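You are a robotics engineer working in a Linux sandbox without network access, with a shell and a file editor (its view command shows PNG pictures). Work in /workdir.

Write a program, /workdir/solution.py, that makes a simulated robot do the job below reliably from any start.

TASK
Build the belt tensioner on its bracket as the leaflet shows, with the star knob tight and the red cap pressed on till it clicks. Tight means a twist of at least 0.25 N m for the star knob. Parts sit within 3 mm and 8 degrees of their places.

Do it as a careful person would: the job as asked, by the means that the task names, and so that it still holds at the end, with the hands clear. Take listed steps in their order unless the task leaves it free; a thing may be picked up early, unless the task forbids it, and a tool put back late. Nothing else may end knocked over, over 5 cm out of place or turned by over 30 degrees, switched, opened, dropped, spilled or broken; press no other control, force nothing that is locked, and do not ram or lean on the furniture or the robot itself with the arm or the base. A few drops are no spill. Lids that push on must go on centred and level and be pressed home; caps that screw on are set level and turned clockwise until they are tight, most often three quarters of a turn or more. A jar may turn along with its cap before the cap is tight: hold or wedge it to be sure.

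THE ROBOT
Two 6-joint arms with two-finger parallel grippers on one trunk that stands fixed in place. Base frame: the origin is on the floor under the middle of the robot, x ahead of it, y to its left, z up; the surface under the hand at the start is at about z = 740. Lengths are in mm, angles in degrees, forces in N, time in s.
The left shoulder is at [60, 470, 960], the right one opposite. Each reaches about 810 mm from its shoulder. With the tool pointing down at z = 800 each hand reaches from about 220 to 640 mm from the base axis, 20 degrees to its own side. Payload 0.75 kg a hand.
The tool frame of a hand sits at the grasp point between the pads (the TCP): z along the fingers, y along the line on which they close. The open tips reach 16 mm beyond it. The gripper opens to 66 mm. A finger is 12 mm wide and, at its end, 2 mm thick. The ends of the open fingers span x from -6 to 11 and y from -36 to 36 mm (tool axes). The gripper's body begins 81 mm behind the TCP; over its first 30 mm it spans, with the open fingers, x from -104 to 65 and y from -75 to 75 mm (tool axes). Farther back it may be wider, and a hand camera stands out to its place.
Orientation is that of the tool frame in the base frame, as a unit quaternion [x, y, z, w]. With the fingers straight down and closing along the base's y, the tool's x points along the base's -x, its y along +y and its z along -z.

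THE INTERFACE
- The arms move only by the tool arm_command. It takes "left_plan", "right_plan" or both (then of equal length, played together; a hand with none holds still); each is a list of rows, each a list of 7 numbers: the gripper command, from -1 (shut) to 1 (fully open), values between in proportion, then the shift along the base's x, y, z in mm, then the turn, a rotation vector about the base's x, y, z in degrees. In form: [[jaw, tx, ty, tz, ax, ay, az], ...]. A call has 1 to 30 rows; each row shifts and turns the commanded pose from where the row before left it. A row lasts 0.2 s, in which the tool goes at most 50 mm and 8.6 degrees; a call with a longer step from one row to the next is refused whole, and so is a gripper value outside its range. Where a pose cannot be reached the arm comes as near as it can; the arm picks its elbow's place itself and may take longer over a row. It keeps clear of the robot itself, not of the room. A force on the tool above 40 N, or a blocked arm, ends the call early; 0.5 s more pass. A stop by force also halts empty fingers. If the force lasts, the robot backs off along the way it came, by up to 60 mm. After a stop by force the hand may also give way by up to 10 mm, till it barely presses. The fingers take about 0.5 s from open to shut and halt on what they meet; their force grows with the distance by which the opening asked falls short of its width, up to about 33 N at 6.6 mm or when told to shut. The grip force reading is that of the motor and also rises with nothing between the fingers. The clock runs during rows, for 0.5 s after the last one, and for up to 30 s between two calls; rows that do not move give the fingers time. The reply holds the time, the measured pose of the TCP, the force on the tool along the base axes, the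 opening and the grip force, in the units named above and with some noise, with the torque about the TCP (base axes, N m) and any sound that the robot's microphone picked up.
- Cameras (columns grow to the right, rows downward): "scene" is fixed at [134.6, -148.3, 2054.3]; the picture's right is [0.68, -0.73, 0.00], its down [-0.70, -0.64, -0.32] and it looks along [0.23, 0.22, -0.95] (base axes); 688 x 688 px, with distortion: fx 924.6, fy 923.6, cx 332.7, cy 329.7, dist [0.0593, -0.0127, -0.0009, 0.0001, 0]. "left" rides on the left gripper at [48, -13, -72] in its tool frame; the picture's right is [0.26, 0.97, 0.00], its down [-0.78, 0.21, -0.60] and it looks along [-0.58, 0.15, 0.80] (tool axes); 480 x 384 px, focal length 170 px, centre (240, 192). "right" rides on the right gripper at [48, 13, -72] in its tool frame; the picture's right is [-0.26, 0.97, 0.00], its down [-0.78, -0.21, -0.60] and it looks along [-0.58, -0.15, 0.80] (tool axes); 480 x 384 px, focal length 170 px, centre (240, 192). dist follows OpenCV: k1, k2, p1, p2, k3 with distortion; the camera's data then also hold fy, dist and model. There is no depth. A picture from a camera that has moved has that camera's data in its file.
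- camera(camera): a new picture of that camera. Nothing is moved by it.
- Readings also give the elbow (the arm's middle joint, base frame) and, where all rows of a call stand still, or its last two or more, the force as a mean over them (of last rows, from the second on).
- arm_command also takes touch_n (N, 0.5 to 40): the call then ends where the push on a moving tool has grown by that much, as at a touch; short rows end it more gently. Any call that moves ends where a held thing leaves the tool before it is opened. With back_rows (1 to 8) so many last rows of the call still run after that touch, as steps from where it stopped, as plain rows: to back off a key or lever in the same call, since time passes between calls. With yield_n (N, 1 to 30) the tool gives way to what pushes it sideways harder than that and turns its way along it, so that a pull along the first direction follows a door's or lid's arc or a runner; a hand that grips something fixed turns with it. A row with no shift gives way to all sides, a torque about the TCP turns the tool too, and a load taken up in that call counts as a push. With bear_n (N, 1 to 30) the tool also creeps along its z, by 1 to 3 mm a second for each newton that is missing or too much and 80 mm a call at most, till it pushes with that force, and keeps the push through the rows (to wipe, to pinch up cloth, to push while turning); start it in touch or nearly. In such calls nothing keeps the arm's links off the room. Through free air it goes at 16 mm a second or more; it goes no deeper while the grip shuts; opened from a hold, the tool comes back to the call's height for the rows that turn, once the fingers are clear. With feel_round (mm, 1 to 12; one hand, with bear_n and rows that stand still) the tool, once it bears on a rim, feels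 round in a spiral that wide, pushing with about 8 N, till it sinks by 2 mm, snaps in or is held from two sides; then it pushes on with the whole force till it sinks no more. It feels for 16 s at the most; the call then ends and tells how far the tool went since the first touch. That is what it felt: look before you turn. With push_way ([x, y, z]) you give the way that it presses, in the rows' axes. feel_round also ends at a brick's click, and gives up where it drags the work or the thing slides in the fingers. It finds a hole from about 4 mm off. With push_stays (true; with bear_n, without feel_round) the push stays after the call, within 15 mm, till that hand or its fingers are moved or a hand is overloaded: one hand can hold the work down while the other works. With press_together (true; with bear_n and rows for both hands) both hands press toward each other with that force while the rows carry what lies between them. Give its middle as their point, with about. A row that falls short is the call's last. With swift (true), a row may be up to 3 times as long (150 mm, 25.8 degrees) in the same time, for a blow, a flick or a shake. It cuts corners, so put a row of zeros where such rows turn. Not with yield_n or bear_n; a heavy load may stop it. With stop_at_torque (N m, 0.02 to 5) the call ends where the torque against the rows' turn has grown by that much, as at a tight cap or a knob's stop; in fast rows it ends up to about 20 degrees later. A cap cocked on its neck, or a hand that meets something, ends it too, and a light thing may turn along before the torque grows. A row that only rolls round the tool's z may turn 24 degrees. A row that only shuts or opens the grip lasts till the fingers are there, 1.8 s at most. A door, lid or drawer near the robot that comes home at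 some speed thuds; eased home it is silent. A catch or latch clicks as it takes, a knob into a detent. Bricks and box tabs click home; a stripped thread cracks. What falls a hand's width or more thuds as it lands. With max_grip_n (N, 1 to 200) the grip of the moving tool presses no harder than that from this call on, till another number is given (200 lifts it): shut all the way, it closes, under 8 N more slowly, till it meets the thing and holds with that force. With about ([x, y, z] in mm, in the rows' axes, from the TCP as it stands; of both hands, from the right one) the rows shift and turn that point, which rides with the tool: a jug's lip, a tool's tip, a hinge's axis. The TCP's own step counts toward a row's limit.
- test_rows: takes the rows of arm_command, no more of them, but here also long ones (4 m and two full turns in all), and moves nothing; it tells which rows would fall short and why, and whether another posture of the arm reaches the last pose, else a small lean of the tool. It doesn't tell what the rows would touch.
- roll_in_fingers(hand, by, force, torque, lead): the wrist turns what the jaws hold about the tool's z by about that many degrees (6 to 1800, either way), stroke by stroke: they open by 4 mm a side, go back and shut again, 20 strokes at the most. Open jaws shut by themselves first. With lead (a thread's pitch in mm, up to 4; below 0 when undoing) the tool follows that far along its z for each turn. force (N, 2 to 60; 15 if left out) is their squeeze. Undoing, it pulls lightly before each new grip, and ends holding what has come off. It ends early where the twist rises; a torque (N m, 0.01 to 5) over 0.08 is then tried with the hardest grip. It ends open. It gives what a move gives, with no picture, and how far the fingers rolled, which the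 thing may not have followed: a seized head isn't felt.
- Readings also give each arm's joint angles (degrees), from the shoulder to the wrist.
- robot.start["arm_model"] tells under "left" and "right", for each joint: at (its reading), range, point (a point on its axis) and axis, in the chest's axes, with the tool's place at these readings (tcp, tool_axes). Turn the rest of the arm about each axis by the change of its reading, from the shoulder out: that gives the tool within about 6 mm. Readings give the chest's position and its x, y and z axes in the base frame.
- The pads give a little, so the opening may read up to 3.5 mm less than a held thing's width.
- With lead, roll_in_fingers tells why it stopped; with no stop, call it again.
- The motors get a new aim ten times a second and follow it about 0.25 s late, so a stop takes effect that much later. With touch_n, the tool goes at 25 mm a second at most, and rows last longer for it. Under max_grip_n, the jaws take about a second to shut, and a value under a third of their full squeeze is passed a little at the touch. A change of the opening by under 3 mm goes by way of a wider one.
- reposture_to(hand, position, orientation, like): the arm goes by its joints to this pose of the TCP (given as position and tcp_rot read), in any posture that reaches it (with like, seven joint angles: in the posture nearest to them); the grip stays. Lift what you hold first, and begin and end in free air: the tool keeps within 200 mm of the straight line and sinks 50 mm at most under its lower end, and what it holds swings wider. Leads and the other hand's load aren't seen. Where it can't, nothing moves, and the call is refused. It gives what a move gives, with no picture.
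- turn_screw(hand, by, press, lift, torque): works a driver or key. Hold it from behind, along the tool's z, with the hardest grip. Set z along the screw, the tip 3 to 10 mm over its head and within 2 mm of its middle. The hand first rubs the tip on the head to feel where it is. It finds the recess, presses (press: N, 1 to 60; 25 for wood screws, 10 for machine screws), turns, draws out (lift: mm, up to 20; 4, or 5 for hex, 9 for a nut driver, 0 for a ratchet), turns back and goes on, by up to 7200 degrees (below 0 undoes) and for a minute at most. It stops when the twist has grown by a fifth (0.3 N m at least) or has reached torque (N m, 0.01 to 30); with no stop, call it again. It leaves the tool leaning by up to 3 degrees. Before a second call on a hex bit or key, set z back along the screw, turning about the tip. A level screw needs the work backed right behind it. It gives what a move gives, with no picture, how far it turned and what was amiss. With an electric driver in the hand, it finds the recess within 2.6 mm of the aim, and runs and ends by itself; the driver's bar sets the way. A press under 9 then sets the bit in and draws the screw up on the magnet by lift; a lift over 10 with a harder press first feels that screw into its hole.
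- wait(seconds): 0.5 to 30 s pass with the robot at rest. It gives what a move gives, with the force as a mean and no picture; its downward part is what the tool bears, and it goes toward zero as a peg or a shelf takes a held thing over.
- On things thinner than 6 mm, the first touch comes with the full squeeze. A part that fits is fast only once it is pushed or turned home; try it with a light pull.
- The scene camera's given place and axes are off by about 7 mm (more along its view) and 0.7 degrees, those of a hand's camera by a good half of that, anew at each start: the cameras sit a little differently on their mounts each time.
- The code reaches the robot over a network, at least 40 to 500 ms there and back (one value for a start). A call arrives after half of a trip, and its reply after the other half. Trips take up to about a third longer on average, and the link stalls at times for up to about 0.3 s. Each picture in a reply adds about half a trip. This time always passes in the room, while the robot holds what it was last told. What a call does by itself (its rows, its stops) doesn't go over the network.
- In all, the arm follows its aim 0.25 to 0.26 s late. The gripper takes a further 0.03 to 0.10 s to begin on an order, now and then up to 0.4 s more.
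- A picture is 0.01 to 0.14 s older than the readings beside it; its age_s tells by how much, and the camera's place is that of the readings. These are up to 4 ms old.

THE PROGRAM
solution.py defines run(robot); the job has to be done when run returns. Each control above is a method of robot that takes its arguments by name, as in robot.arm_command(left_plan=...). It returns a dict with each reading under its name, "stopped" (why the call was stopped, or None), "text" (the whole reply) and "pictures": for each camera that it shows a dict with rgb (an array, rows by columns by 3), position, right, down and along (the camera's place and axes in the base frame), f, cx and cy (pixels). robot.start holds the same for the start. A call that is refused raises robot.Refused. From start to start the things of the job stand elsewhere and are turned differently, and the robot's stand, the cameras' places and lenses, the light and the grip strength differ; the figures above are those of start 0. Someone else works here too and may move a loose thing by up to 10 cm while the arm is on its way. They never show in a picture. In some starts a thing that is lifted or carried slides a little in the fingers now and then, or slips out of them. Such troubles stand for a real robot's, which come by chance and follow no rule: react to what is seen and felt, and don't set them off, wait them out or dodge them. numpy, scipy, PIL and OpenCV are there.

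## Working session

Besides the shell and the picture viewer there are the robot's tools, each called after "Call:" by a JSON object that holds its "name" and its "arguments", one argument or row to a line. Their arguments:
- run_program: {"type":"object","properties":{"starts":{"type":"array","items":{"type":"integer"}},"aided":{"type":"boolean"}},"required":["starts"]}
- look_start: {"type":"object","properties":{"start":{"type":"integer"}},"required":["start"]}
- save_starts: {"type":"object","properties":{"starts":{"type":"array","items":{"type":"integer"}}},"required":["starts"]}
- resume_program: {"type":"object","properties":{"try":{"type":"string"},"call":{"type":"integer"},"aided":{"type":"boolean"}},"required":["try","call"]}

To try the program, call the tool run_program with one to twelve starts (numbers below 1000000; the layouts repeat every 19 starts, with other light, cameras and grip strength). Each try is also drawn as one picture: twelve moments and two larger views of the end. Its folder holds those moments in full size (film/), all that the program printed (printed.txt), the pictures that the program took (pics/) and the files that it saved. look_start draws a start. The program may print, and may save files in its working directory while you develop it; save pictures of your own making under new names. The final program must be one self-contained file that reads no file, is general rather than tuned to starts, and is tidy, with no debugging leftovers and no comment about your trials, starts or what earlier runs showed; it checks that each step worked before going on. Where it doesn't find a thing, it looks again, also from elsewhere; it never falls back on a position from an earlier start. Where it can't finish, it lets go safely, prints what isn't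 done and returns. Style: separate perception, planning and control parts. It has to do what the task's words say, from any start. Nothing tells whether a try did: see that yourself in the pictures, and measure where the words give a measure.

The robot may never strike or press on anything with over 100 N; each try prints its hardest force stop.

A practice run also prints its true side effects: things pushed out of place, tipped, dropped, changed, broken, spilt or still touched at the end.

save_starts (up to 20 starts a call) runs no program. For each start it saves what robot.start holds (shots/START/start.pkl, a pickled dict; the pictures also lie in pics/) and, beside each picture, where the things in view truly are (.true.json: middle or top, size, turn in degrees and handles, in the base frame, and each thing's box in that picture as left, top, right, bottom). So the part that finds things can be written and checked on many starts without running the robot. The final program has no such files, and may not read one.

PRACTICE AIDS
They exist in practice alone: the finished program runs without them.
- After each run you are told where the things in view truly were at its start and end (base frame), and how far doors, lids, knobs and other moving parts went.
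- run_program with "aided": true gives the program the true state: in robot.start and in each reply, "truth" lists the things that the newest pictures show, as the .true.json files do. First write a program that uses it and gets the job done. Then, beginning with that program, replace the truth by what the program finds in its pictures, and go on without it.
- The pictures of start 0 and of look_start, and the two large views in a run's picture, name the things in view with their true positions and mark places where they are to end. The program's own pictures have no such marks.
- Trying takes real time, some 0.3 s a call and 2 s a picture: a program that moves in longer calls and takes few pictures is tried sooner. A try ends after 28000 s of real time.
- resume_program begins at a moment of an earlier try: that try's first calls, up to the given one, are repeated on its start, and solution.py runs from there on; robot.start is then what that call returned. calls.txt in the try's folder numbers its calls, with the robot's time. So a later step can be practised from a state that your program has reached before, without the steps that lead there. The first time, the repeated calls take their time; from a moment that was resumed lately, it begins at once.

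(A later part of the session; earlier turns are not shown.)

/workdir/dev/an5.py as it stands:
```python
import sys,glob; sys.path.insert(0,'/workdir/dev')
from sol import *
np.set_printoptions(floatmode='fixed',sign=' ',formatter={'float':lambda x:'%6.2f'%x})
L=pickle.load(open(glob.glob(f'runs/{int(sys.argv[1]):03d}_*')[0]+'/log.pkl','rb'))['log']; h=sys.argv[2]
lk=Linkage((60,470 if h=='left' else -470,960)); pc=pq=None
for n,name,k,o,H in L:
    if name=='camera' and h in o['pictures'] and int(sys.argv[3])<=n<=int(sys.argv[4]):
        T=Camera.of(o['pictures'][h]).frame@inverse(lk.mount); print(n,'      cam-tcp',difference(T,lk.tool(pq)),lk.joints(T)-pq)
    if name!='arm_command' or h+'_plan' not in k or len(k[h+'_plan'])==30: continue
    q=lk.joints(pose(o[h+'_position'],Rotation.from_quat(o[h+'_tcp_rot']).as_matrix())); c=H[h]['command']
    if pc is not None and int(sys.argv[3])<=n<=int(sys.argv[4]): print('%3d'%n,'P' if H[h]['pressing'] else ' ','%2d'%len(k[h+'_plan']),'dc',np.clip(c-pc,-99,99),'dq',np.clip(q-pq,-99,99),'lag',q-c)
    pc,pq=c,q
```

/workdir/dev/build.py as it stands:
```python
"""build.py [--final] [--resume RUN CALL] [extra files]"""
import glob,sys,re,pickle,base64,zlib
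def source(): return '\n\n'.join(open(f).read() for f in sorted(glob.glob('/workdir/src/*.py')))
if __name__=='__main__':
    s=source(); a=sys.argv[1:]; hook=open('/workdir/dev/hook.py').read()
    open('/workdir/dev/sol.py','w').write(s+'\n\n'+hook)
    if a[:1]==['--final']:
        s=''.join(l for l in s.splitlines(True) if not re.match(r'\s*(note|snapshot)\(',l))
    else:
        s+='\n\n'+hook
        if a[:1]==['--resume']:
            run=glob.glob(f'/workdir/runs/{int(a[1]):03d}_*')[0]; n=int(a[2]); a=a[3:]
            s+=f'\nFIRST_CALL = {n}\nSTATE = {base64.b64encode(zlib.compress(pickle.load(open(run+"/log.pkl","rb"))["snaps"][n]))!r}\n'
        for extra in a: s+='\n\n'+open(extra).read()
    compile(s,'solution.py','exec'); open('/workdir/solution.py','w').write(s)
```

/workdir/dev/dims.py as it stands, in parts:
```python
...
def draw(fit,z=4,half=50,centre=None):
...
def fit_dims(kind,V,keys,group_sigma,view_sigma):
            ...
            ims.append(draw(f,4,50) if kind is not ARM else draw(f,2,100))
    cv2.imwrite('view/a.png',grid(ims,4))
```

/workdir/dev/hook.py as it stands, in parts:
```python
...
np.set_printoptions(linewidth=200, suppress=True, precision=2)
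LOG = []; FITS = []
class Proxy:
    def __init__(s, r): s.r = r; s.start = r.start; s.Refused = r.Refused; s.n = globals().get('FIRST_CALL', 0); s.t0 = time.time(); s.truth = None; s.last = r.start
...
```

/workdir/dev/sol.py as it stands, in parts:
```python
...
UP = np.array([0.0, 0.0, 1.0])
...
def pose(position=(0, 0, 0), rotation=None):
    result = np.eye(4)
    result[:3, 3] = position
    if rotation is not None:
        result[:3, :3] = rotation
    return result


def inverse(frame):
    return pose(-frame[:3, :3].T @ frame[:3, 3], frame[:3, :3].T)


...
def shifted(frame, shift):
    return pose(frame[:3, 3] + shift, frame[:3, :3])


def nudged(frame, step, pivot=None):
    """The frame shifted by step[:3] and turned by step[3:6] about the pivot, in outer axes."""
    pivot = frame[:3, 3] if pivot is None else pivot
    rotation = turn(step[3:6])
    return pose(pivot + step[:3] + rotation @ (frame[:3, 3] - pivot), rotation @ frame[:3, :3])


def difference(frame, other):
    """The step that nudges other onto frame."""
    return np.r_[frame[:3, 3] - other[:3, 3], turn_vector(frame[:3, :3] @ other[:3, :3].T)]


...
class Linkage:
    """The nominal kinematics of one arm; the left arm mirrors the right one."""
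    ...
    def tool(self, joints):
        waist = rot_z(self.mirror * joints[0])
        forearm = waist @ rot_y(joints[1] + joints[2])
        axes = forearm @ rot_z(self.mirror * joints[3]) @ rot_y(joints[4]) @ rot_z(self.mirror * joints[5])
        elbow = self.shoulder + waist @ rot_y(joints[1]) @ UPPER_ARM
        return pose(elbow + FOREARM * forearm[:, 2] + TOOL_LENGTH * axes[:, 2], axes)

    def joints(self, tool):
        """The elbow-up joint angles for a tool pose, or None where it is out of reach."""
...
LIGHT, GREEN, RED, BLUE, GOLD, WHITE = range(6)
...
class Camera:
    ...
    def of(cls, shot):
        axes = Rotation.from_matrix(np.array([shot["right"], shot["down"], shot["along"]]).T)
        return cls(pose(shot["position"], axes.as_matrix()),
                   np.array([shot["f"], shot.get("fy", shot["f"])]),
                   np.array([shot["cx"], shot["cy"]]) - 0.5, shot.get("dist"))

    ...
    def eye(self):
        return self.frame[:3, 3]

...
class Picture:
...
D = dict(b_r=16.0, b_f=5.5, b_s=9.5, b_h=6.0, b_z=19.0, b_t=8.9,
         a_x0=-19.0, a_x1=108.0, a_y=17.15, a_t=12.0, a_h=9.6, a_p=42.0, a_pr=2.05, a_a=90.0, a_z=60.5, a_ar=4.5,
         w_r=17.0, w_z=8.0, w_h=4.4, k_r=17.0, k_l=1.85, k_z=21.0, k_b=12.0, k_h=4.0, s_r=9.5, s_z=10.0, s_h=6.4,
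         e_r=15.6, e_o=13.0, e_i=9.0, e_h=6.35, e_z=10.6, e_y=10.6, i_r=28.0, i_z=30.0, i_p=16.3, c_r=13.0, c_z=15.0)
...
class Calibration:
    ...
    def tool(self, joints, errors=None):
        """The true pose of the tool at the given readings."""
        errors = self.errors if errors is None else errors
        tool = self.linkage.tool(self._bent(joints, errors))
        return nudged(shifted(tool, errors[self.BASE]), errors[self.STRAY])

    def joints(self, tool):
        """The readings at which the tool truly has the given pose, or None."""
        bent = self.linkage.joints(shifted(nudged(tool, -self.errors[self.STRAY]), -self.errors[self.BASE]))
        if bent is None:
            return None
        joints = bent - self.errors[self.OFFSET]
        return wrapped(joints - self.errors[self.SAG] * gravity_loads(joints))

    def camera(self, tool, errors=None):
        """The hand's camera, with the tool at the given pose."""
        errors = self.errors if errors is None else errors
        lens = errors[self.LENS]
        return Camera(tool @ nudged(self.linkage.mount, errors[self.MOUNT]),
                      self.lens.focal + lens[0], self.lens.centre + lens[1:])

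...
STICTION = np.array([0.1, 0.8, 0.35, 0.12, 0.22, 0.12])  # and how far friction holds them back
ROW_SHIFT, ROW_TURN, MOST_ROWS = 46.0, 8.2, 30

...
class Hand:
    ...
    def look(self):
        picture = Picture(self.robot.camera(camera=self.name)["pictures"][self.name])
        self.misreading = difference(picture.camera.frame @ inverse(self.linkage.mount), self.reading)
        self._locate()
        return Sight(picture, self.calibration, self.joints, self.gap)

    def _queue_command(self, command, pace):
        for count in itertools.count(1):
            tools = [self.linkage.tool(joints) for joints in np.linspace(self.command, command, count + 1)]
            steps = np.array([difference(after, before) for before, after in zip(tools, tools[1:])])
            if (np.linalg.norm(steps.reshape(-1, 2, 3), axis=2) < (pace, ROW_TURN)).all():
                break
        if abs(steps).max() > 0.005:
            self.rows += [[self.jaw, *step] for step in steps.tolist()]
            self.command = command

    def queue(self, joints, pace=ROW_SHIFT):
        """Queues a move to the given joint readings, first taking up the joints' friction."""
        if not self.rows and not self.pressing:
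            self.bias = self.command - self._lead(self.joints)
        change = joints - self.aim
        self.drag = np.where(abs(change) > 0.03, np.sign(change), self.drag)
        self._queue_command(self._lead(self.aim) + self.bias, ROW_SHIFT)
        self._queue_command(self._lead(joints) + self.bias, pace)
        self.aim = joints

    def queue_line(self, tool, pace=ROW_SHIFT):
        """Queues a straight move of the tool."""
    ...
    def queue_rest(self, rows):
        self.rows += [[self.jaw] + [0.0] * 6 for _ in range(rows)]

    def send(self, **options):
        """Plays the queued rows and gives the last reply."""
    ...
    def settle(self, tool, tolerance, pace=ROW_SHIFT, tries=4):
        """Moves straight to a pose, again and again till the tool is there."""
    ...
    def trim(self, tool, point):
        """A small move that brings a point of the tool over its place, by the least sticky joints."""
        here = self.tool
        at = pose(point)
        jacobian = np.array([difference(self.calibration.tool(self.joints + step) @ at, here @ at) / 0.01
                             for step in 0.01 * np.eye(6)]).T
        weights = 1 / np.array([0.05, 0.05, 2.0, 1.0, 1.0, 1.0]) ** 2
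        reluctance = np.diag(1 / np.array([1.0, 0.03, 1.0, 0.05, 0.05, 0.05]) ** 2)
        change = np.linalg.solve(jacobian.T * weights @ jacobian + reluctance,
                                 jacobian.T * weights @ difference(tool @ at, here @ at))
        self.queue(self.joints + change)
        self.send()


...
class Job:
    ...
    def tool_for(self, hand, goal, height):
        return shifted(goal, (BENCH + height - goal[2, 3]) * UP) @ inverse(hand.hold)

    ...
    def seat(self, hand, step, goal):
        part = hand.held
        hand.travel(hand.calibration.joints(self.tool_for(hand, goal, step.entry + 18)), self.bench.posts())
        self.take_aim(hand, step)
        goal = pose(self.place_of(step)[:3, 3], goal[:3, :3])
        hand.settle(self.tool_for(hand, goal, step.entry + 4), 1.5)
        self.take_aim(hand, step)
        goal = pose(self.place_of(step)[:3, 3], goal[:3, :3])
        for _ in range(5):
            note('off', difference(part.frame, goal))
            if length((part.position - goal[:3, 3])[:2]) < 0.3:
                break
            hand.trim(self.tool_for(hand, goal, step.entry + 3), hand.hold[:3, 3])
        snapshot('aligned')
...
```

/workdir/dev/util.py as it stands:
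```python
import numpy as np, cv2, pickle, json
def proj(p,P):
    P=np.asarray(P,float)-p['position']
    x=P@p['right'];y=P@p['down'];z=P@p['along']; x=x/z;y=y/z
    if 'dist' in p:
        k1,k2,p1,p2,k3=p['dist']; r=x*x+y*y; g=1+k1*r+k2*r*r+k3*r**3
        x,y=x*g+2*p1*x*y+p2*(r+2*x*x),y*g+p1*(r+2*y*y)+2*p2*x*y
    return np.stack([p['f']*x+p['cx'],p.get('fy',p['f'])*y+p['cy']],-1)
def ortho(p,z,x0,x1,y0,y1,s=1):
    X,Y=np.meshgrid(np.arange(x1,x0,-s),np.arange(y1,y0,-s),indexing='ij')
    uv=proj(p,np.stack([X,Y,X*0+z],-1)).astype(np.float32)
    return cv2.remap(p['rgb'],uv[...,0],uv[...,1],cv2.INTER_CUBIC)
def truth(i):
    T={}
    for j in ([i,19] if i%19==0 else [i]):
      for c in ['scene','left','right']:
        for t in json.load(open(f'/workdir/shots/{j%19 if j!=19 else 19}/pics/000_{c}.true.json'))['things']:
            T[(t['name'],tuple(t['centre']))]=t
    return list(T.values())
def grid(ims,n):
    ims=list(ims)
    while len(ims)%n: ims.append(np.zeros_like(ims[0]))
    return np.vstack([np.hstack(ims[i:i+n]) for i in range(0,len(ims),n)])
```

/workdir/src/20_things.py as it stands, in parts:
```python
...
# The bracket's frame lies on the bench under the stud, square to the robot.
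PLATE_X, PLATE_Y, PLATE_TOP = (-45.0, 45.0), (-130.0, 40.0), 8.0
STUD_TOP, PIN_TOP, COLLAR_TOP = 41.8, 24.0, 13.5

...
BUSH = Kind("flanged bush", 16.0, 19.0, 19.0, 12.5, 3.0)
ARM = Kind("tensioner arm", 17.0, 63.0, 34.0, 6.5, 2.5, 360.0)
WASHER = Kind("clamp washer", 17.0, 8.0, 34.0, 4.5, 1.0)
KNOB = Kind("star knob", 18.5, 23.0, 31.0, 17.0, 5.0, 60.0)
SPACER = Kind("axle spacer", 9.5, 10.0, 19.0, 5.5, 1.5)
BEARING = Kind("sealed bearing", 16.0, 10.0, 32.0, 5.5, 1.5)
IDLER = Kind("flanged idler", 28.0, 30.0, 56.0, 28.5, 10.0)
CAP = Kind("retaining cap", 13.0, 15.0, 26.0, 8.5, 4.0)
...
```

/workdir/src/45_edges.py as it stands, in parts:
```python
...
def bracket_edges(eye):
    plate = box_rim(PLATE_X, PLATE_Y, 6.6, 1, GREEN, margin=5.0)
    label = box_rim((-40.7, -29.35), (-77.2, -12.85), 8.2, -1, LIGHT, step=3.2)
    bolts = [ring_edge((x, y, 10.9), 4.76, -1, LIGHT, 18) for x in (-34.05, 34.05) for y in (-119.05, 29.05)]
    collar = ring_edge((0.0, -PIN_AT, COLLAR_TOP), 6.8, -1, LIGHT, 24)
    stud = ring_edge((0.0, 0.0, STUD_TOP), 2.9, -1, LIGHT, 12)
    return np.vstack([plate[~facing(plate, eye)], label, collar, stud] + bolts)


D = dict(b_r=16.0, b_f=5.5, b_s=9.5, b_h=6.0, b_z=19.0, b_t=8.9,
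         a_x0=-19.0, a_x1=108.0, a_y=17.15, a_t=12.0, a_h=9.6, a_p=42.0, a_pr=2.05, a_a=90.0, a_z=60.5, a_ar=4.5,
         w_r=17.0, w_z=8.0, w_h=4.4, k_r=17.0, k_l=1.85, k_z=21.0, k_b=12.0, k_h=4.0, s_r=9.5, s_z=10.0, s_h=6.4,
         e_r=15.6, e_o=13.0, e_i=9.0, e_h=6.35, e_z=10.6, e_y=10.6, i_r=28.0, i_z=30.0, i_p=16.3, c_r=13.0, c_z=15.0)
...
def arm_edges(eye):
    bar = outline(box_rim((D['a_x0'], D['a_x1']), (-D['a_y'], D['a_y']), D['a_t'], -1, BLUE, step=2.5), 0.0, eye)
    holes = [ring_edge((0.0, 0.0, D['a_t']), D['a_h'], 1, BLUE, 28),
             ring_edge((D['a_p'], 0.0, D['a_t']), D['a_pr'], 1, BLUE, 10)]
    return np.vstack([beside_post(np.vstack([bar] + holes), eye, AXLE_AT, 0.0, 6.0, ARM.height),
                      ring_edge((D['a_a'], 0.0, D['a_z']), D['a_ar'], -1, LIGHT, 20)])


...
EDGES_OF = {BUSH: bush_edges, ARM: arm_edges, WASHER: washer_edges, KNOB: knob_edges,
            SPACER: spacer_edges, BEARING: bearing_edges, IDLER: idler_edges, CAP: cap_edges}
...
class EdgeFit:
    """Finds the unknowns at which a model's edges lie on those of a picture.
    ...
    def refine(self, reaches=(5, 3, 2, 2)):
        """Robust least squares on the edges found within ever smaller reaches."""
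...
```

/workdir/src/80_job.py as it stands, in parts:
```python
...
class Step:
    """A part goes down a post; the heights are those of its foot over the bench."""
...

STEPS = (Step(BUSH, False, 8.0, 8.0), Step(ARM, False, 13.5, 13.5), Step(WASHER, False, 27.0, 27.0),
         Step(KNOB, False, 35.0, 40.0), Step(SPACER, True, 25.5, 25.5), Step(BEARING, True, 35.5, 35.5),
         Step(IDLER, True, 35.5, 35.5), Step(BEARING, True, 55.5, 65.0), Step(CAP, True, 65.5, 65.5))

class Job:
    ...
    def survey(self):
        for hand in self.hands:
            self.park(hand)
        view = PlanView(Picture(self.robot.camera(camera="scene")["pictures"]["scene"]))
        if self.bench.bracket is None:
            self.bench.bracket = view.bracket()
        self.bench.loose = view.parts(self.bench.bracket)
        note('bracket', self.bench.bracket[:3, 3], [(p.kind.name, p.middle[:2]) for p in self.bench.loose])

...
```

```bash
cd /workdir && python3 - <<'EOF'
def sub(f,*pairs):
    s=open(f).read()
    for a,b in pairs:
        assert a in s,a
        s=s.replace(a,b)
    open(f,'w').write(s)
open('dev/ed.py','w').write('''def sub(f,*pairs):
    import glob
    f=glob.glob('/workdir/src/%s*'%f)[0] if f[0].isdigit() else f
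    s=open(f).read()
    for a,b in zip(pairs[::2],pairs[1::2]):
        assert a in s,a
        s=s.replace(a,b)
    open(f,'w').write(s)
def between(f,a,b,new):
    import glob
    f=glob.glob('/workdir/src/%s*'%f)[0] if f[0].isdigit() else f
    s=open(f).read(); i=s.index(a); j=s.index(b,i) if b else len(s)
    open(f,'w').write(s[:i]+new+s[j:])
''')
sub('src/20_things.py',("(-130.0, 40.0), 8.0","(-130.0, 40.0), 10.0"),("41.8, 24.0, 13.5","43.8, 24.0, 15.5"),("18.5, 23.0, 31.0","19.0, 23.0, 36.0"))
sub('src/45_edges.py',("PLATE_Y, 6.6","PLATE_Y, PLATE_TOP - 1.4"),("-12.85), 8.2","-12.85), PLATE_TOP + 0.2"),("(x, y, 10.9)","(x, y, 12.9)"),("D['a_h'], 1, BLUE","D['a_h'], 1, LIGHT"),("D['a_pr'], 1, BLUE","D['a_pr'], 1, LIGHT"),("a_h=9.6","a_h=10.3"),("a_pr=2.05","a_pr=2.8"),("k_r=17.0","k_r=17.6"))
sub('src/80_job.py',('''Step(BUSH, False, 8.0, 8.0), Step(ARM, False, 13.5, 13.5), Step(WASHER, False, 27.0, 27.0),
         Step(KNOB, False, 35.0, 40.0), Step(SPACER, True, 25.5, 25.5), Step(BEARING, True, 35.5, 35.5),
         Step(IDLER, True, 35.5, 35.5), Step(BEARING, True, 55.5, 65.0), Step(CAP, True, 65.5, 65.5))''','''Step(BUSH, False, 10.0, 10.0), Step(ARM, False, 15.5, 15.5), Step(WASHER, False, 29.5, 29.5),
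         Step(KNOB, False, 37.5, 40.0), Step(SPACER, True, 27.5, 27.5), Step(BEARING, True, 37.5, 37.5),
         Step(IDLER, True, 37.5, 37.5), Step(BEARING, True, 57.5, 67.0), Step(CAP, True, 67.5, 67.5))'''))
EOF
python3 dev/build.py
cat > dev/dims2.py <<'EOF'
"""dims2.py kind keys run:call,call run:call ..."""
from dims import *
import glob
kind=globals()[sys.argv[1]]; keys=sys.argv[2].split(','); V=[]
for g,a in enumerate(sys.argv[3:]):
    run,calls=a.split(':'); L=pickle.load(open(glob.glob(f'runs/{int(run):03d}_*')[0]+'/log.pkl','rb'))
    for n in map(int,calls.split(',')):
        o=[l for l in L['log'] if l[0]==n][0][3]; pic=Picture(list(o['pictures'].values())[0]); f=[f for f in L['fits'] if f['n']==n and f['model']==EDGES_OF[kind].__name__][-1]
        pic.camera=Camera(f['camera'],f['focal'],f['centre']); V.append((g,pic,np.unpackbits(f['hidden']).reshape(384,480)>0,f['camera']@inverse(f['view'])))
ims=[]
for v,F in zip(V,fit_dims(kind,V,keys,[10,10,10,.2,.2,5 if kind.symmetry else .01],[.15,.15,.15,.05,.05,.05])):
    f=EdgeFit(v[1],v[2],EDGES_OF[kind],lambda x:replace(v[1].camera,frame=inverse(nudged(F,x))@v[1].camera.frame),np.eye(6)*1e-4).refine()
    ims.append(draw(f,4,50) if kind is not ARM else draw(f,2,100))
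cv2.imwrite('view/a.png',grid(ims,4))
EOF
python3 dev/dims2.py ARM a_x0,a_x1,a_y,a_t,a_h,a_p,a_pr,a_a,a_z,a_ar 9:41,43 9:49 9:69; python3 dev/dims2.py WASHER w_r,w_h 9:73,75 9:100,102;  python3 dev/dims2.py KNOB k_r,k_l,k_h 9:104,106; python3 dev/dims2.py BUSH b_r,b_h,b_t 9:14,16 9:36,38
```

```text
tensioner arm a_x0=-19.11(0.18) a_x1=108.62(0.89) a_y=17.12(0.14) a_t=11.82(2.02) a_h=10.32(0.09) a_p=42.25(0.36) a_pr=3.40(0.07) a_a=90.37(0.74) a_z=60.57(2.00) a_ar=4.44(0.05) med 0.058
  groups [array([544.99, 376.77, 737.99]), array([543.31, 377.43, 770.7 ]), array([524.94, 199.48, 755.48])]
clamp washer w_r=16.54(0.23) w_h=4.70(0.08) med 0.092
  groups [array([681.55, 215.82, 736.91]), array([525.7 , 199.33, 768.76])]
star knob k_r=18.40(0.50) k_l=1.94(0.07) k_h=4.30(0.14) med 0.056
  groups [array([556.97, 311.43, 732.9 ])]
flanged bush b_r=16.07(0.20) b_h=6.04(0.09) b_t=8.88(0.14) med 0.086
  groups [array([395.57, 266.99, 738.25]), array([525.04, 199.13, 749.17])]Traceback (most recent call last):
  File "/workdir/dev/dims2.py", line 12, in <module>
    f=EdgeFit(v[1],v[2],EDGES_OF[kind],lambda x:replace(v[1].camera,frame=inverse(nudged(F,x))@v[1].camera.frame),np.eye(6)*1e-4).refine()
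  File "/workdir/dev/sol.py", line 1404, in _logged
    FITS.append(dict(n=ROBOT.n, model=s.model.__name__, pixels=tr.pixels, off=off, ok=ok, matched=s.matched, shown=s.shown, hidden=np.packbits(s.hidden), view=c.frame, focal=c.focal, centre=c.centre, camera=s.picture.camera.frame, sd=np.sqrt(np.diag(s.covariance))))
                       ^^^^^
NameError: name 'ROBOT' is not defined
Traceback (most recent call last):
  File "/workdir/dev/dims2.py", line 12, in <module>
    f=EdgeFit(v[1],v[2],EDGES_OF[kind],lambda x:replace(v[1].camera,frame=inverse(nudged(F,x))@v[1].camera.frame),np.eye(6)*1e-4).refine()
  File "/workdir/dev/sol.py", line 1404, in _logged
    FITS.append(dict(n=ROBOT.n, model=s.model.__name__, pixels=tr.pixels, off=off, ok=ok, matched=s.matched, shown=s.shown, hidden=np.packbits(s.hidden), view=c.frame, focal=c.focal, centre=c.centre, camera=s.picture.camera.frame, sd=np.sqrt(np.diag(s.covariance))))
                       ^^^^^
NameError: name 'ROBOT' is not defined
Traceback (most recent call last):
  File "/workdir/dev/dims2.py", line 12, in <module>
    f=EdgeFit(v[1],v[2],EDGES_OF[kind],lambda x:replace(v[1].camera,frame=inverse(nudged(F,x))@v[1].camera.frame),np.eye(6)*1e-4).refine()
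  File "/workdir/dev/sol.py", line 1404, in _logged
    FITS.append(dict(n=ROBOT.n, model=s.model.__name__, pixels=tr.pixels, off=off, ok=ok, matched=s.matched, shown=s.shown, hidden=np.packbits(s.hidden), view=c.frame, focal=c.focal, centre=c.centre, camera=s.picture.camera.frame, sd=np.sqrt(np.diag(s.covariance))))
                       ^^^^^
NameError: name 'ROBOT' is not defined
Traceback (most recent call last):
  File "/workdir/dev/dims2.py", line 12, in <module>
    f=EdgeFit(v[1],v[2],EDGES_OF[kind],lambda x:replace(v[1].camera,frame=inverse(nudged(F,x))@v[1].camera.frame),np.eye(6)*1e-4).refine()
  File "/workdir/dev/sol.py", line 1404, in _logged
    FITS.append(dict(n=ROBOT.n, model=s.model.__name__, pixels=tr.pixels, off=off, ok=ok, matched=s.matched, shown=s.shown, hidden=np.packbits(s.hidden), view=c.frame, focal=c.focal, centre=c.centre, camera=s.picture.camera.frame, sd=np.sqrt(np.diag(s.covariance))))
                       ^^^^^
NameError: name 'ROBOT' is not defined
```

```bash
cd /workdir && python3 - <<'EOF'
import sys; sys.path.insert(0,'dev')
from ed import *
sub('dev/hook.py',"LOG = []; FITS = []","LOG = []; FITS = []\nclass ROBOT: n = 0; truth = None; t0 = 0")
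sub('45',"a_pr=2.8","a_pr=3.35","w_r=17.0","w_r=16.05","w_h=4.4","w_h=4.58","k_h=4.0","k_h=4.1","a_y=17.15","a_y=17.05","a_h=10.3","a_h=10.25")
sub('70',"def _queue_command(self, command, pace):\n        for count in itertools.count(1):","def _queue_command(self, command, pace, least):\n        for count in itertools.count(least):",
"if abs(steps).max() > 0.005:","if abs(steps).max() > 0.001:",
"np.where(abs(change) > 0.03, np.sign(change), self.drag)","np.where(abs(change) > DEADBAND, np.sign(change), self.drag)",
"self.bias, ROW_SHIFT)","self.bias, ROW_SHIFT, 1 if pace == ROW_SHIFT else 5)","self.bias, pace)","self.bias, pace, 1 if pace == ROW_SHIFT else 3)",
"self.queue(self.joints + change)","self.queue(self.joints + change, 1.0)",
"ROW_SHIFT, ROW_TURN, MOST","DEADBAND = np.array([0.02, 0.03, 0.04, 0.12, 0.1, 0.3])  # smaller changes do not reverse a joint\nROW_SHIFT, ROW_TURN, MOST")
sub('80',"hand.settle(self.tool_for(hand, goal, step.entry + 4), 1.5)","hand.settle(self.tool_for(hand, goal, step.entry + 4), 2.5, pace=5)")
EOF
python3 dev/build.py
```

```text
(no output)
```

Call:
{"name": "run_program", "arguments": {
  "starts": [10],
  "aided": true
}}

```text
start 10: the program ran to its end; ended at 81 s after 37 calls; force stops 0; side effects: tn bush is still touched; tn bush does not stay where it was left; picture: runs/010_start10/film.png
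truly, at the start (base frame, mm): flanged bush middle [637.0, 107.0, 750.0], turned 45.0 degrees; tensioner arm middle [576.0, 263.0, 771.0], turned -52.0 degrees; clamp washer middle [376.0, 118.0, 744.0], turned 156.0 degrees; axle spacer middle [444.0, -13.0, 745.0], turned -83.0 degrees; sealed bearing middle [349.0, -54.0, 745.0], turned -8.0 degrees; flanged idler middle [597.0, -97.0, 755.0], turned 65.0 degrees; sealed bearing middle [446.0, -105.0, 745.0], turned -38.0 degrees; star knob middle [469.0, 398.0, 752.0], turned -66.0 degrees; retaining cap middle [433.0, 41.0, 747.0], turned 54.0 degrees
truly, at the end (base frame, mm): flanged bush middle [520.0, 94.0, 769.0], turned 34.0 degrees; tensioner arm middle [576.0, 263.0, 771.0], turned -52.0 degrees; clamp washer middle [376.0, 118.0, 744.0], turned 156.0 degrees; axle spacer middle [444.0, -13.0, 745.0], turned -83.0 degrees; sealed bearing middle [349.0, -54.0, 745.0], turned -8.0 degrees; flanged idler middle [597.0, -97.0, 755.0], turned 65.0 degrees; sealed bearing middle [446.0, -105.0, 745.0], turned -38.0 degrees; star knob middle [469.0, 398.0, 752.0], turned -66.0 degrees; retaining cap middle [433.0, 41.0, 747.0], turned 54.0 degrees; leaflet middle [828.0, -81.0, 873.0], turned -96.0 degrees
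```

```bash
cd /workdir && cut -c1-200 runs/010_start10/printed.txt | sed 's/array//g; s/  */ /g'
```

```text
[3] bracket [521.88 93.12 740. ] [('flanged bush', ([639.77, 104.13])), ('sealed bearing', ([351.25, -53.75])), ('retaining cap', ([435.76, 40.89])), ('sealed bearing', ([ 446.8
== call 3 real 7s: flanged bush
[3] plan flanged bush left 36 264 [521.88 93.12 750. ] 0.72
[5] calibrate left True 1 [42.41 49.35 51.79 0. 68.86 0. ] [ 0.38 0.94 -1.41 -0.44 1.02 0.31] 200 201
[7] calibrate left True 2 [ 50.95 51.6 55.42 -27.05 64.89 -106.55] [-0.24 -0.76 1.35 0.25 -0.99 -0.24] 231 233
[9] calibrate left True 3 [ 46.67 32.04 75.74 -13.5 55.34 -144.61] [-0. 0.3 -0.09 -0.09 -0.2 0.2 ] 268 269
[11] calibrate left True 4 [ 44.86 45.32 69.63 -11.73 39.75 -159.99] [-0.14 -0.15 0.13 0.27 -0.07 -0.19] 211 211
[11] [ 0.28 0.25 -0.11 -0.87 0.12 5.62 0. -0.2 0.12 0. -0.21 0. -3.27 -3.02 1.1 0.05 0.1 -0.14 0.02 0.05 0.16 1.13 -2.34 -0.64 0.09 -0.02 0.05 0.02 -0.02 0. ]
[14] locate flanged bush 87 88 (([638.96, 104.82, 740.16]), ([-0.81, 0.69, 0.16, -0.04, -0.05, -0. ])) [([637.0, 107.0, 750.0], [740.0, 759.0], 45.0, 0)]
[14] plan flanged bush left 36 264 [521.88 93.12 750. ] 0.4
[16] locate flanged bush 86 89 (([638.75, 105.38, 741.17]), ([-0.21, 0.56, 1.01, -0.05, -0.02, -0. ])) [([637.0, 107.0, 750.0], [740.0, 759.0], 45.0, 0)]
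[18] at grip [-0.15 -0.62 0.17 0.06 0.22 -0.15]
[19] closed 18.9 32.9 [ 0.65 -0.63 0.07 0.02 0.08 -0.29]
[21] hold 57 59 [ 0.21 -0.09 -0.27 -0.5 -0.12 0. ] [0.06 0.09 0.35 0.41 0.44 0.01]
[23] bracket True 162 165 [-0.12 -0.28 -0.04 -0.04 0.08 -0.09]
[23] hold 58 61 [ 0.08 -0.19 -0.71 -0.32 -0.35 -0. ] [0.07 0.09 0.36 0.4 0.51 0.01]
[25] bracket True 201 202 [-0.01 -0.17 0.27 0.04 -0.04 -0. ]
[25] hold 58 60 [-0.05 0.05 0.18 -0.03 0.3 0. ] [0.07 0.08 0.36 0.38 0.49 0.01]
[25] off [-1.32 1.56 35.31 0.43 0.66 0.42]
[26] off [ 1.37 0.2 37.33 0.28 0.5 0.55]
[27] off [-0.95 -0.62 35.45 0.28 0.45 0.39]
[28] off [-1.12 -0.52 35.53 0.26 0.6 0.35]
[29] off [ 0.08 -0.81 36.33 0.28 0.56 0.2 ]
== call 30 real 62s: aligned
[31] down 33.8 [-0.08 0.09 34.21 -0.05 0. -0.1 ] [1.4, -0.9, 1.0]
[32] down 29.8 [ 0.44 0.04 32.23 -0.12 -0.09 -0.09] [0.2, -0.6, 2.7]
[33] down 23.8 [-0.09 0.11 26.65 -0.13 -0.08 -0.1 ] [-0.4, 0.3, 2.4]
[34] down 4.0 [ 1.26 -1.48 11.12 -0.4 -0.17 -0.03] [-7.8, 6.5, 6.0]
[35] down 0.0 [ 1.45 -1.65 10.37 -0.74 -0.27 -0.19] [-5.3, 5.4, 11.1]
[36] down -4.0 [ 1.61 -2.06 9.1 -1. -0.18 -0.08] [-13.5, 11.0, 16.3]
[37] bracket True 182 187 [-0.37 0.37 0.34 0.05 -0.01 -0.01]
[37] hold 49 53 [-1.22 2.65 1.16 8.38 3.67 -0. ] [0.09 0.1 0.38 0.61 0.68 0.01]
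[37] [([520.0, 94.0, 769.0], [757.0, 782.0], 34.0, 9)]
== call 37 real 77s: down
Traceback (most recent call last):
 File "solution.py", line 1414, in run
 globals().get('experiment', Job.run)(JOB)
 ~~~~~~~~~~~~~~~~~~~~~~~~~~~~~~~~~~~~^^^^^
 File "solution.py", line 1363, in run
 self.seat(hand, step, goal)
 ~~~~~~~~~^^^^^^^^^^^^^^^^^^
 File "solution.py", line 1318, in seat
 raise Trouble("stuck")
<run_path>.Trouble: stuck
== call 37 real 77s: end
 
```

```bash
cd /workdir && python3 dev/an5.py 10 left 22 37; python3 dev/show.py 10 25 37 z=5 half=60; python3 - <<'EOF'
import pickle,cv2,numpy as np
L=pickle.load(open('/workdir/runs/006_start1/log.pkl','rb'))
a=cv2.imread('/workdir/view/a.png')
p=L[20][3]['pictures']['left']['rgb'][60:135,160:260,::-1]
cv2.imwrite('/workdir/view/a.png',np.hstack([a,cv2.resize(p,None,fx=8,fy=8,interpolation=cv2.INTER_CUBIC)]))
EOF
```

```text
 22    9 dc [  4.80 -16.34  28.44  15.25  -5.49 -24.73] dq [  4.79 -18.50  28.68  14.66  -4.73 -24.46] lag [ -0.10   0.37   0.90   0.47   0.40  -0.82]
23       cam-tcp [  2.61  -1.11   1.29  -0.16  -0.26   0.02] [ -0.05   0.23  -0.62  -0.07   0.08   0.07]
 24    9 dc [ -0.30   1.92   0.88   0.81  -0.90  -0.61] dq [ -0.06   2.06   0.37   0.57  -1.35  -0.01] lag [  0.15   0.51   0.39   0.23  -0.05  -0.23]
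25       cam-tcp [  1.50  -0.58   0.76   0.09   0.03  -0.09] [ -0.03   0.19  -0.61  -0.57   0.42   0.52]
 26    8 dc [  0.26  -0.00  -1.02  -0.00  -0.00  -0.00] dq [ -0.02   0.16  -0.69  -0.32   0.20   0.48] lag [ -0.14   0.67   0.73  -0.09   0.16   0.25]
 27    8 dc [  0.09   0.00   0.85  -0.00   0.00  -0.00] dq [  0.21  -0.01   0.47   0.47  -0.42  -0.53] lag [ -0.02   0.66   0.35   0.38  -0.27  -0.28]
 28    8 dc [ -0.30  -0.00  -0.76  -0.00   0.00  -0.00] dq [ -0.05   0.02  -0.08   0.02   0.22   0.01] lag [  0.23   0.68   1.03   0.40  -0.05  -0.27]
 29    3 dc [ -0.10  -0.00  -0.09  -0.00   0.00  -0.00] dq [ -0.06   0.11  -0.40  -0.23   0.30   0.09] lag [  0.27   0.79   0.71   0.17   0.25  -0.17]
 30    8 dc [ -0.06  -0.00   0.79  -0.00   0.00  -0.00] dq [ -0.19   0.00   0.31  -0.04  -0.34   0.02] lag [  0.15   0.79   0.23   0.13  -0.09  -0.15]
 31 P  8 dc [  0.30   0.04   0.44   1.61  -0.63  -2.10] dq [  0.06  -0.00   0.46   1.78  -0.53  -2.35] lag [ -0.09   0.75   0.25   0.31   0.00  -0.40]
 32 P  8 dc [  0.00   0.46   0.02   0.55  -0.37  -0.63] dq [ -0.03   0.27  -0.02   0.44  -0.26  -0.51] lag [ -0.12   0.55   0.21   0.20   0.11  -0.28]
 33 P  8 dc [  0.00   0.70   0.02   0.83  -0.54  -0.95] dq [  0.02   0.58   0.17   0.91  -0.56  -1.02] lag [ -0.10   0.43   0.36   0.28   0.09  -0.35]
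 34 P 11 dc [  0.00   2.39  -0.81   2.88  -1.67  -3.26] dq [  0.02   2.13  -0.45   2.70  -1.35  -2.83] lag [ -0.08   0.17   0.72   0.10   0.40   0.08]
 35 P  8 dc [  0.00   0.50   0.65   0.60  -0.32  -0.68] dq [ -0.12   0.12   0.12   1.22  -0.11  -1.37] lag [ -0.20  -0.20   0.20   0.72   0.61  -0.61]
 36 P  9 dc [  0.00   0.50  -0.76   0.61  -0.31  -0.68] dq [ -0.05   0.22  -0.03   0.75  -0.08  -0.58] lag [ -0.25  -0.49   0.93   0.86   0.83  -0.50]
37       cam-tcp [  1.47  -1.08   0.77   0.19  -0.07   0.03] [  0.09   0.16  -0.59  -1.05   0.17   1.09]
```

View /workdir/view/a.png

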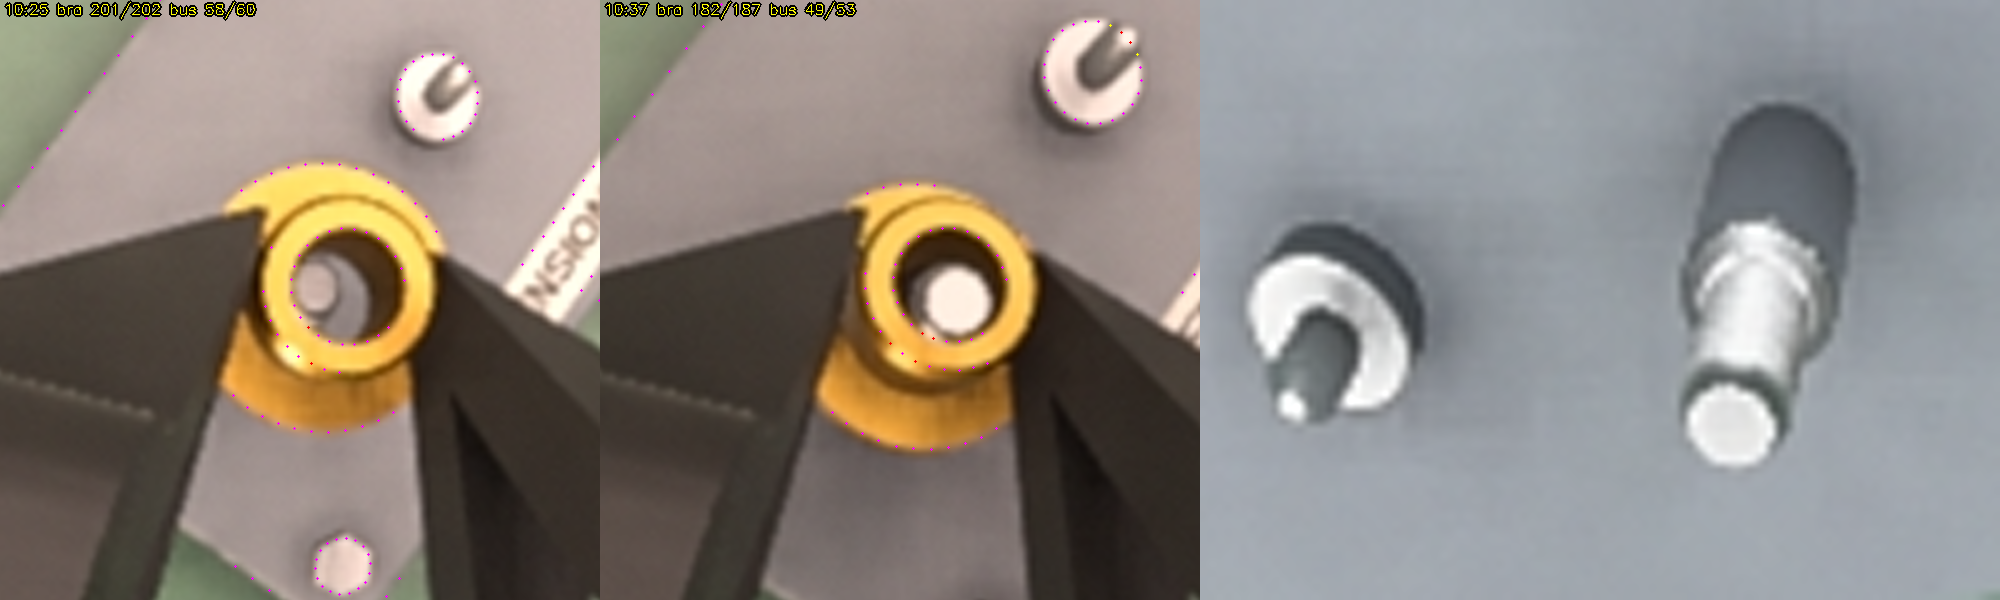

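```bash
cd /workdir && cat > dev/an6.py <<'EOF'
import sys,glob; sys.path.insert(0,'/workdir/dev')
from sol import *
np.set_printoptions(floatmode='fixed',sign=' ',formatter={'float':lambda x:'%5.2f'%x})
L=pickle.load(open(glob.glob(f'runs/{int(sys.argv[1]):03d}_*')[0]+'/log.pkl','rb'))['log']; h=sys.argv[2]
lk=Linkage((60,470 if h=='left' else -470,960)); pc=pq=None
for n,name,k,o,H in L:
    if name=='camera' and h in o['pictures'] and int(sys.argv[3])<=n<=int(sys.argv[4]):
        C=Camera.of(o['pictures'][h]).frame; print(n,'      mount',difference(inverse(lk.tool(pq))@C,lk.mount),'cam-j',lk.joints(C@inverse(lk.mount))-pj)
    if name!='arm_command' or h+'_plan' not in k or len(k[h+'_plan'])==30: continue
    q=lk.joints(pose(o[h+'_position'],Rotation.from_quat(o[h+'_tcp_rot']).as_matrix())); c=H[h]['command']; j=np.delete(o[h+'_joint angles'],2)
    if pc is not None and int(sys.argv[3])<=n<=int(sys.argv[4]): print('%3d'%n,'dc',np.clip(c-pc,-9,9),'dj',np.clip(j-pj,-9,9),'tcp-j',q-j)
    pc,pq,pj=c,q,j
EOF
python3 dev/an6.py 10 left 20 37; python3 dev/an6.py 9 left 82 94
```

```text
 20 dc [ 0.03 -5.75  1.96 -2.11  2.88  2.66] dj [ 0.00 -4.00  2.20 -1.40  2.00  1.80] tcp-j [-0.05 -0.00 -0.05 -0.05  0.12  0.09]
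21       mount [ 1.62 -0.53  0.01  0.02  0.01 -0.00] cam-j [-0.03  0.24 -0.73 -0.33  0.49  0.46]
 22 dc [ 4.80 -9.00  9.00  9.00 -5.49 -9.00] dj [ 4.70 -9.00  9.00  9.00 -4.50 -9.00] tcp-j [ 0.05 -0.00  0.04 -0.18 -0.11  0.34]
23       mount [ 1.95 -1.87 -0.05  0.17  0.24  0.08] cam-j [-0.00  0.23 -0.59 -0.25 -0.03  0.40]
 24 dc [-0.30  1.92  0.88  0.81 -0.90 -0.61] dj [ 0.00  2.10  0.30  0.30 -1.40  0.30] tcp-j [-0.01 -0.04  0.10  0.09 -0.06  0.02]
25       mount [ 1.41 -1.23  0.12 -0.05 -0.09  0.08] cam-j [-0.04  0.15 -0.50 -0.48  0.36  0.54]
 26 dc [ 0.26 -0.00 -1.02 -0.00 -0.00 -0.00] dj [ 0.00  0.10 -0.60 -0.20  0.20  0.50] tcp-j [-0.03  0.02  0.02 -0.03 -0.05  0.00]
 27 dc [ 0.09  0.00  0.85 -0.00  0.00 -0.00] dj [ 0.10  0.10  0.40  0.40 -0.40 -0.60] tcp-j [ 0.07 -0.09  0.09  0.03 -0.08  0.07]
 28 dc [-0.30 -0.00 -0.76 -0.00  0.00 -0.00] dj [ 0.00  0.00 -0.10  0.00  0.30  0.00] tcp-j [ 0.03 -0.07  0.11  0.05 -0.16  0.08]
 29 dc [-0.10 -0.00 -0.09 -0.00  0.00 -0.00] dj [ 0.00  0.00 -0.20 -0.10  0.00  0.10] tcp-j [-0.04  0.04 -0.09 -0.08  0.14  0.07]
 30 dc [-0.06 -0.00  0.79 -0.00  0.00 -0.00] dj [-0.20  0.00  0.20 -0.10 -0.30  0.10] tcp-j [-0.03  0.04  0.02 -0.02  0.10 -0.00]
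 31 dc [ 0.30  0.04  0.44  1.61 -0.63 -2.10] dj [ 0.00  0.10  0.50  1.80 -0.40 -2.50] tcp-j [ 0.03 -0.07 -0.02 -0.04 -0.03  0.15]
 32 dc [ 0.00  0.46  0.02  0.55 -0.37 -0.63] dj [ 0.00  0.20  0.00  0.60 -0.30 -0.60] tcp-j [-0.00  0.00 -0.04 -0.19  0.01  0.24]
 33 dc [ 0.00  0.70  0.02  0.83 -0.54 -0.95] dj [ 0.00  0.60  0.10  0.80 -0.50 -1.00] tcp-j [ 0.02 -0.02  0.03 -0.09 -0.06  0.22]
 34 dc [ 0.00  2.39 -0.81  2.88 -1.67 -3.26] dj [ 0.00  2.20 -0.40  2.90 -1.40 -3.00] tcp-j [ 0.04 -0.09 -0.02 -0.29 -0.01  0.39]
 35 dc [ 0.00  0.50  0.65  0.60 -0.32 -0.68] dj [-0.10  0.00  0.20  1.10 -0.20 -1.30] tcp-j [ 0.02  0.03 -0.10 -0.17  0.08  0.32]
 36 dc [ 0.00  0.50 -0.76  0.61 -0.31 -0.68] dj [ 0.00  0.20 -0.10  0.60 -0.10 -0.30] tcp-j [-0.03  0.05 -0.03 -0.01  0.10  0.04]
37       mount [ 1.85 -0.85  0.43  0.12 -0.15  0.06] cam-j [ 0.06  0.21 -0.62 -1.06  0.27  1.13]
 82 dc [-0.48 -5.32  0.43 -1.73  3.85  2.02] dj [-0.60 -2.60  0.30 -1.60  3.80  1.90] tcp-j [-0.00 -0.03 -0.00 -0.03 -0.04  0.05]
83       mount [ 0.85 -0.95 -0.59  0.02 -0.07  0.09] cam-j [-0.07  0.12 -0.51 -0.18  0.38  0.08]
 84 dc [ 5.07 -9.00  9.00  9.00 -9.00 -9.00] dj [ 5.00 -9.00  9.00  9.00 -9.00 -9.00] tcp-j [ 0.06 -0.01 -0.04  0.04 -0.01 -0.06]
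85       mount [-0.14 -1.70 -0.74  0.06 -0.12 -0.02] cam-j [-0.11  0.01 -0.28 -0.31  0.24  0.17]
 86 dc [ 0.29  2.10 -0.20 -0.40 -1.75 -0.31] dj [ 0.20  2.10 -0.50 -0.40 -1.50 -0.40] tcp-j [-0.02  0.02  0.08 -0.02 -0.09  0.05]
 87 dc [ 0.17 -0.01  0.86  0.56 -0.17 -0.04] dj [ 0.20  0.10  0.10  0.40 -0.40  0.20] tcp-j [ 0.02 -0.03  0.12  0.20 -0.11 -0.17]
88       mount [ 0.31 -1.30 -0.50 -0.01 -0.17  0.03] cam-j [-0.09  0.02 -0.20 -0.28  0.24  0.19]
 89 dc [-0.28  0.00  0.16 -0.00  0.00 -0.00] dj [ 0.00  0.00  0.20  0.00  0.00 -0.30] tcp-j [ 0.02  0.05  0.03 -0.06 -0.09  0.11]
 90 dc [-0.04 -0.00 -0.73 -0.00 -0.00 -0.00] dj [-0.20  0.10 -0.10  0.60  0.10 -0.60] tcp-j [ 0.04  0.07 -0.09 -0.14  0.13  0.31]
 91 dc [-0.02 -0.00  0.76 -0.00  0.00 -0.00] dj [ 0.00  0.10  0.00 -0.20 -0.20  0.50] tcp-j [-0.02 -0.08  0.12  0.09 -0.02  0.04]
 92 dc [ 0.30 -0.00  0.04 -0.00  0.00 -0.00] dj [ 0.00  0.00  0.10  0.10  0.00  0.00] tcp-j [-0.01 -0.06  0.07 -0.08  0.01  0.11]
 93 dc [ 0.09 -0.00 -0.74 -0.00  0.00 -0.00] dj [ 0.00  0.00 -0.20 -0.50  0.30  0.10] tcp-j [ 0.04  0.04 -0.03 -0.11  0.09  0.07]
 94 dc [ 0.10 -1.67  1.58  1.32 -1.49 -1.46] dj [ 0.10  0.00  0.70  1.50 -1.10 -1.50] tcp-j [ 0.08  0.00 -0.02 -0.25  0.00  0.29]
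```

```bash
cd /workdir && cat > dev/x1.py <<'EOF'
def experiment(job):
    np.set_printoptions(formatter={'float':lambda x:'%5.2f'%x})
    hand=job.hands[0]; lk=hand.linkage
    hand.queue_line(shifted(hand.tool,30*UP)); hand.send()
    hand.queue_line(shifted(hand.tool,-10*UP)); hand.queue_rest(3); hand.send()
    q0=lk.joints(hand.reading); c0=hand.command.copy()
    def show(t): print(t,'c',hand.command-c0,'q',lk.joints(hand.reading)-q0,'p',hand.reading[:3,3]-lk.tool(q0)[:3,3],ROBOT.last['time_s'])
    for d,n in (([0,0,.8,0,0,0],3),([0,0,-.8,0,0,0],3),([0,0,.8,0,0,0],15),([0,0,-.8,0,0,0],15),([.4,0,0,0,0,0],3),([-.4,0,0,0,0,0],3),([0,.3,0,0,0,0],3),([0,0,0,0,0,.01],10),([0,0,0,0,0,-.01],10)):
        hand._queue_command(hand.command+d,40,n); hand.send(); show('move')
        hand.send(); show('rest')
        hand.send(); show('rest')
        hand.look(); print('     mis',hand.misreading)
EOF
python3 dev/build.py --resume 10 30 dev/x1.py
```

```text
(no output)
```

Call:
{"name": "resume_program", "arguments": {
  "try": "010_start10",
  "call": 30,
  "aided": true
}}

```text
start 10: the program ran to its end; ended at 109 s after 38 calls; force stops 0; side effects: tn bush is still touched; picture: runs/011_start10/film.png
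truly, at the start (base frame, mm): flanged bush middle [637.0, 107.0, 750.0], turned 45.0 degrees; tensioner arm middle [576.0, 263.0, 771.0], turned -52.0 degrees; clamp washer middle [376.0, 118.0, 744.0], turned 156.0 degrees; axle spacer middle [444.0, -13.0, 745.0], turned -83.0 degrees; sealed bearing middle [349.0, -54.0, 745.0], turned -8.0 degrees; flanged idler middle [597.0, -97.0, 755.0], turned 65.0 degrees; sealed bearing middle [446.0, -105.0, 745.0], turned -38.0 degrees; star knob middle [469.0, 398.0, 752.0], turned -66.0 degrees; retaining cap middle [433.0, 41.0, 747.0], turned 54.0 degrees
truly, at the end (base frame, mm): flanged bush middle [518.0, 98.0, 810.0], turned 31.0 degrees; tensioner arm middle [576.0, 263.0, 771.0], turned -52.0 degrees; clamp washer middle [376.0, 118.0, 744.0], turned 156.0 degrees; axle spacer middle [444.0, -13.0, 745.0], turned -83.0 degrees; sealed bearing middle [349.0, -54.0, 745.0], turned -8.0 degrees; flanged idler middle [597.0, -97.0, 755.0], turned 65.0 degrees; sealed bearing middle [446.0, -105.0, 745.0], turned -38.0 degrees; retaining cap middle [433.0, 41.0, 747.0], turned 54.0 degrees; leaflet middle [828.0, -81.0, 873.0], turned -96.0 degrees
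```

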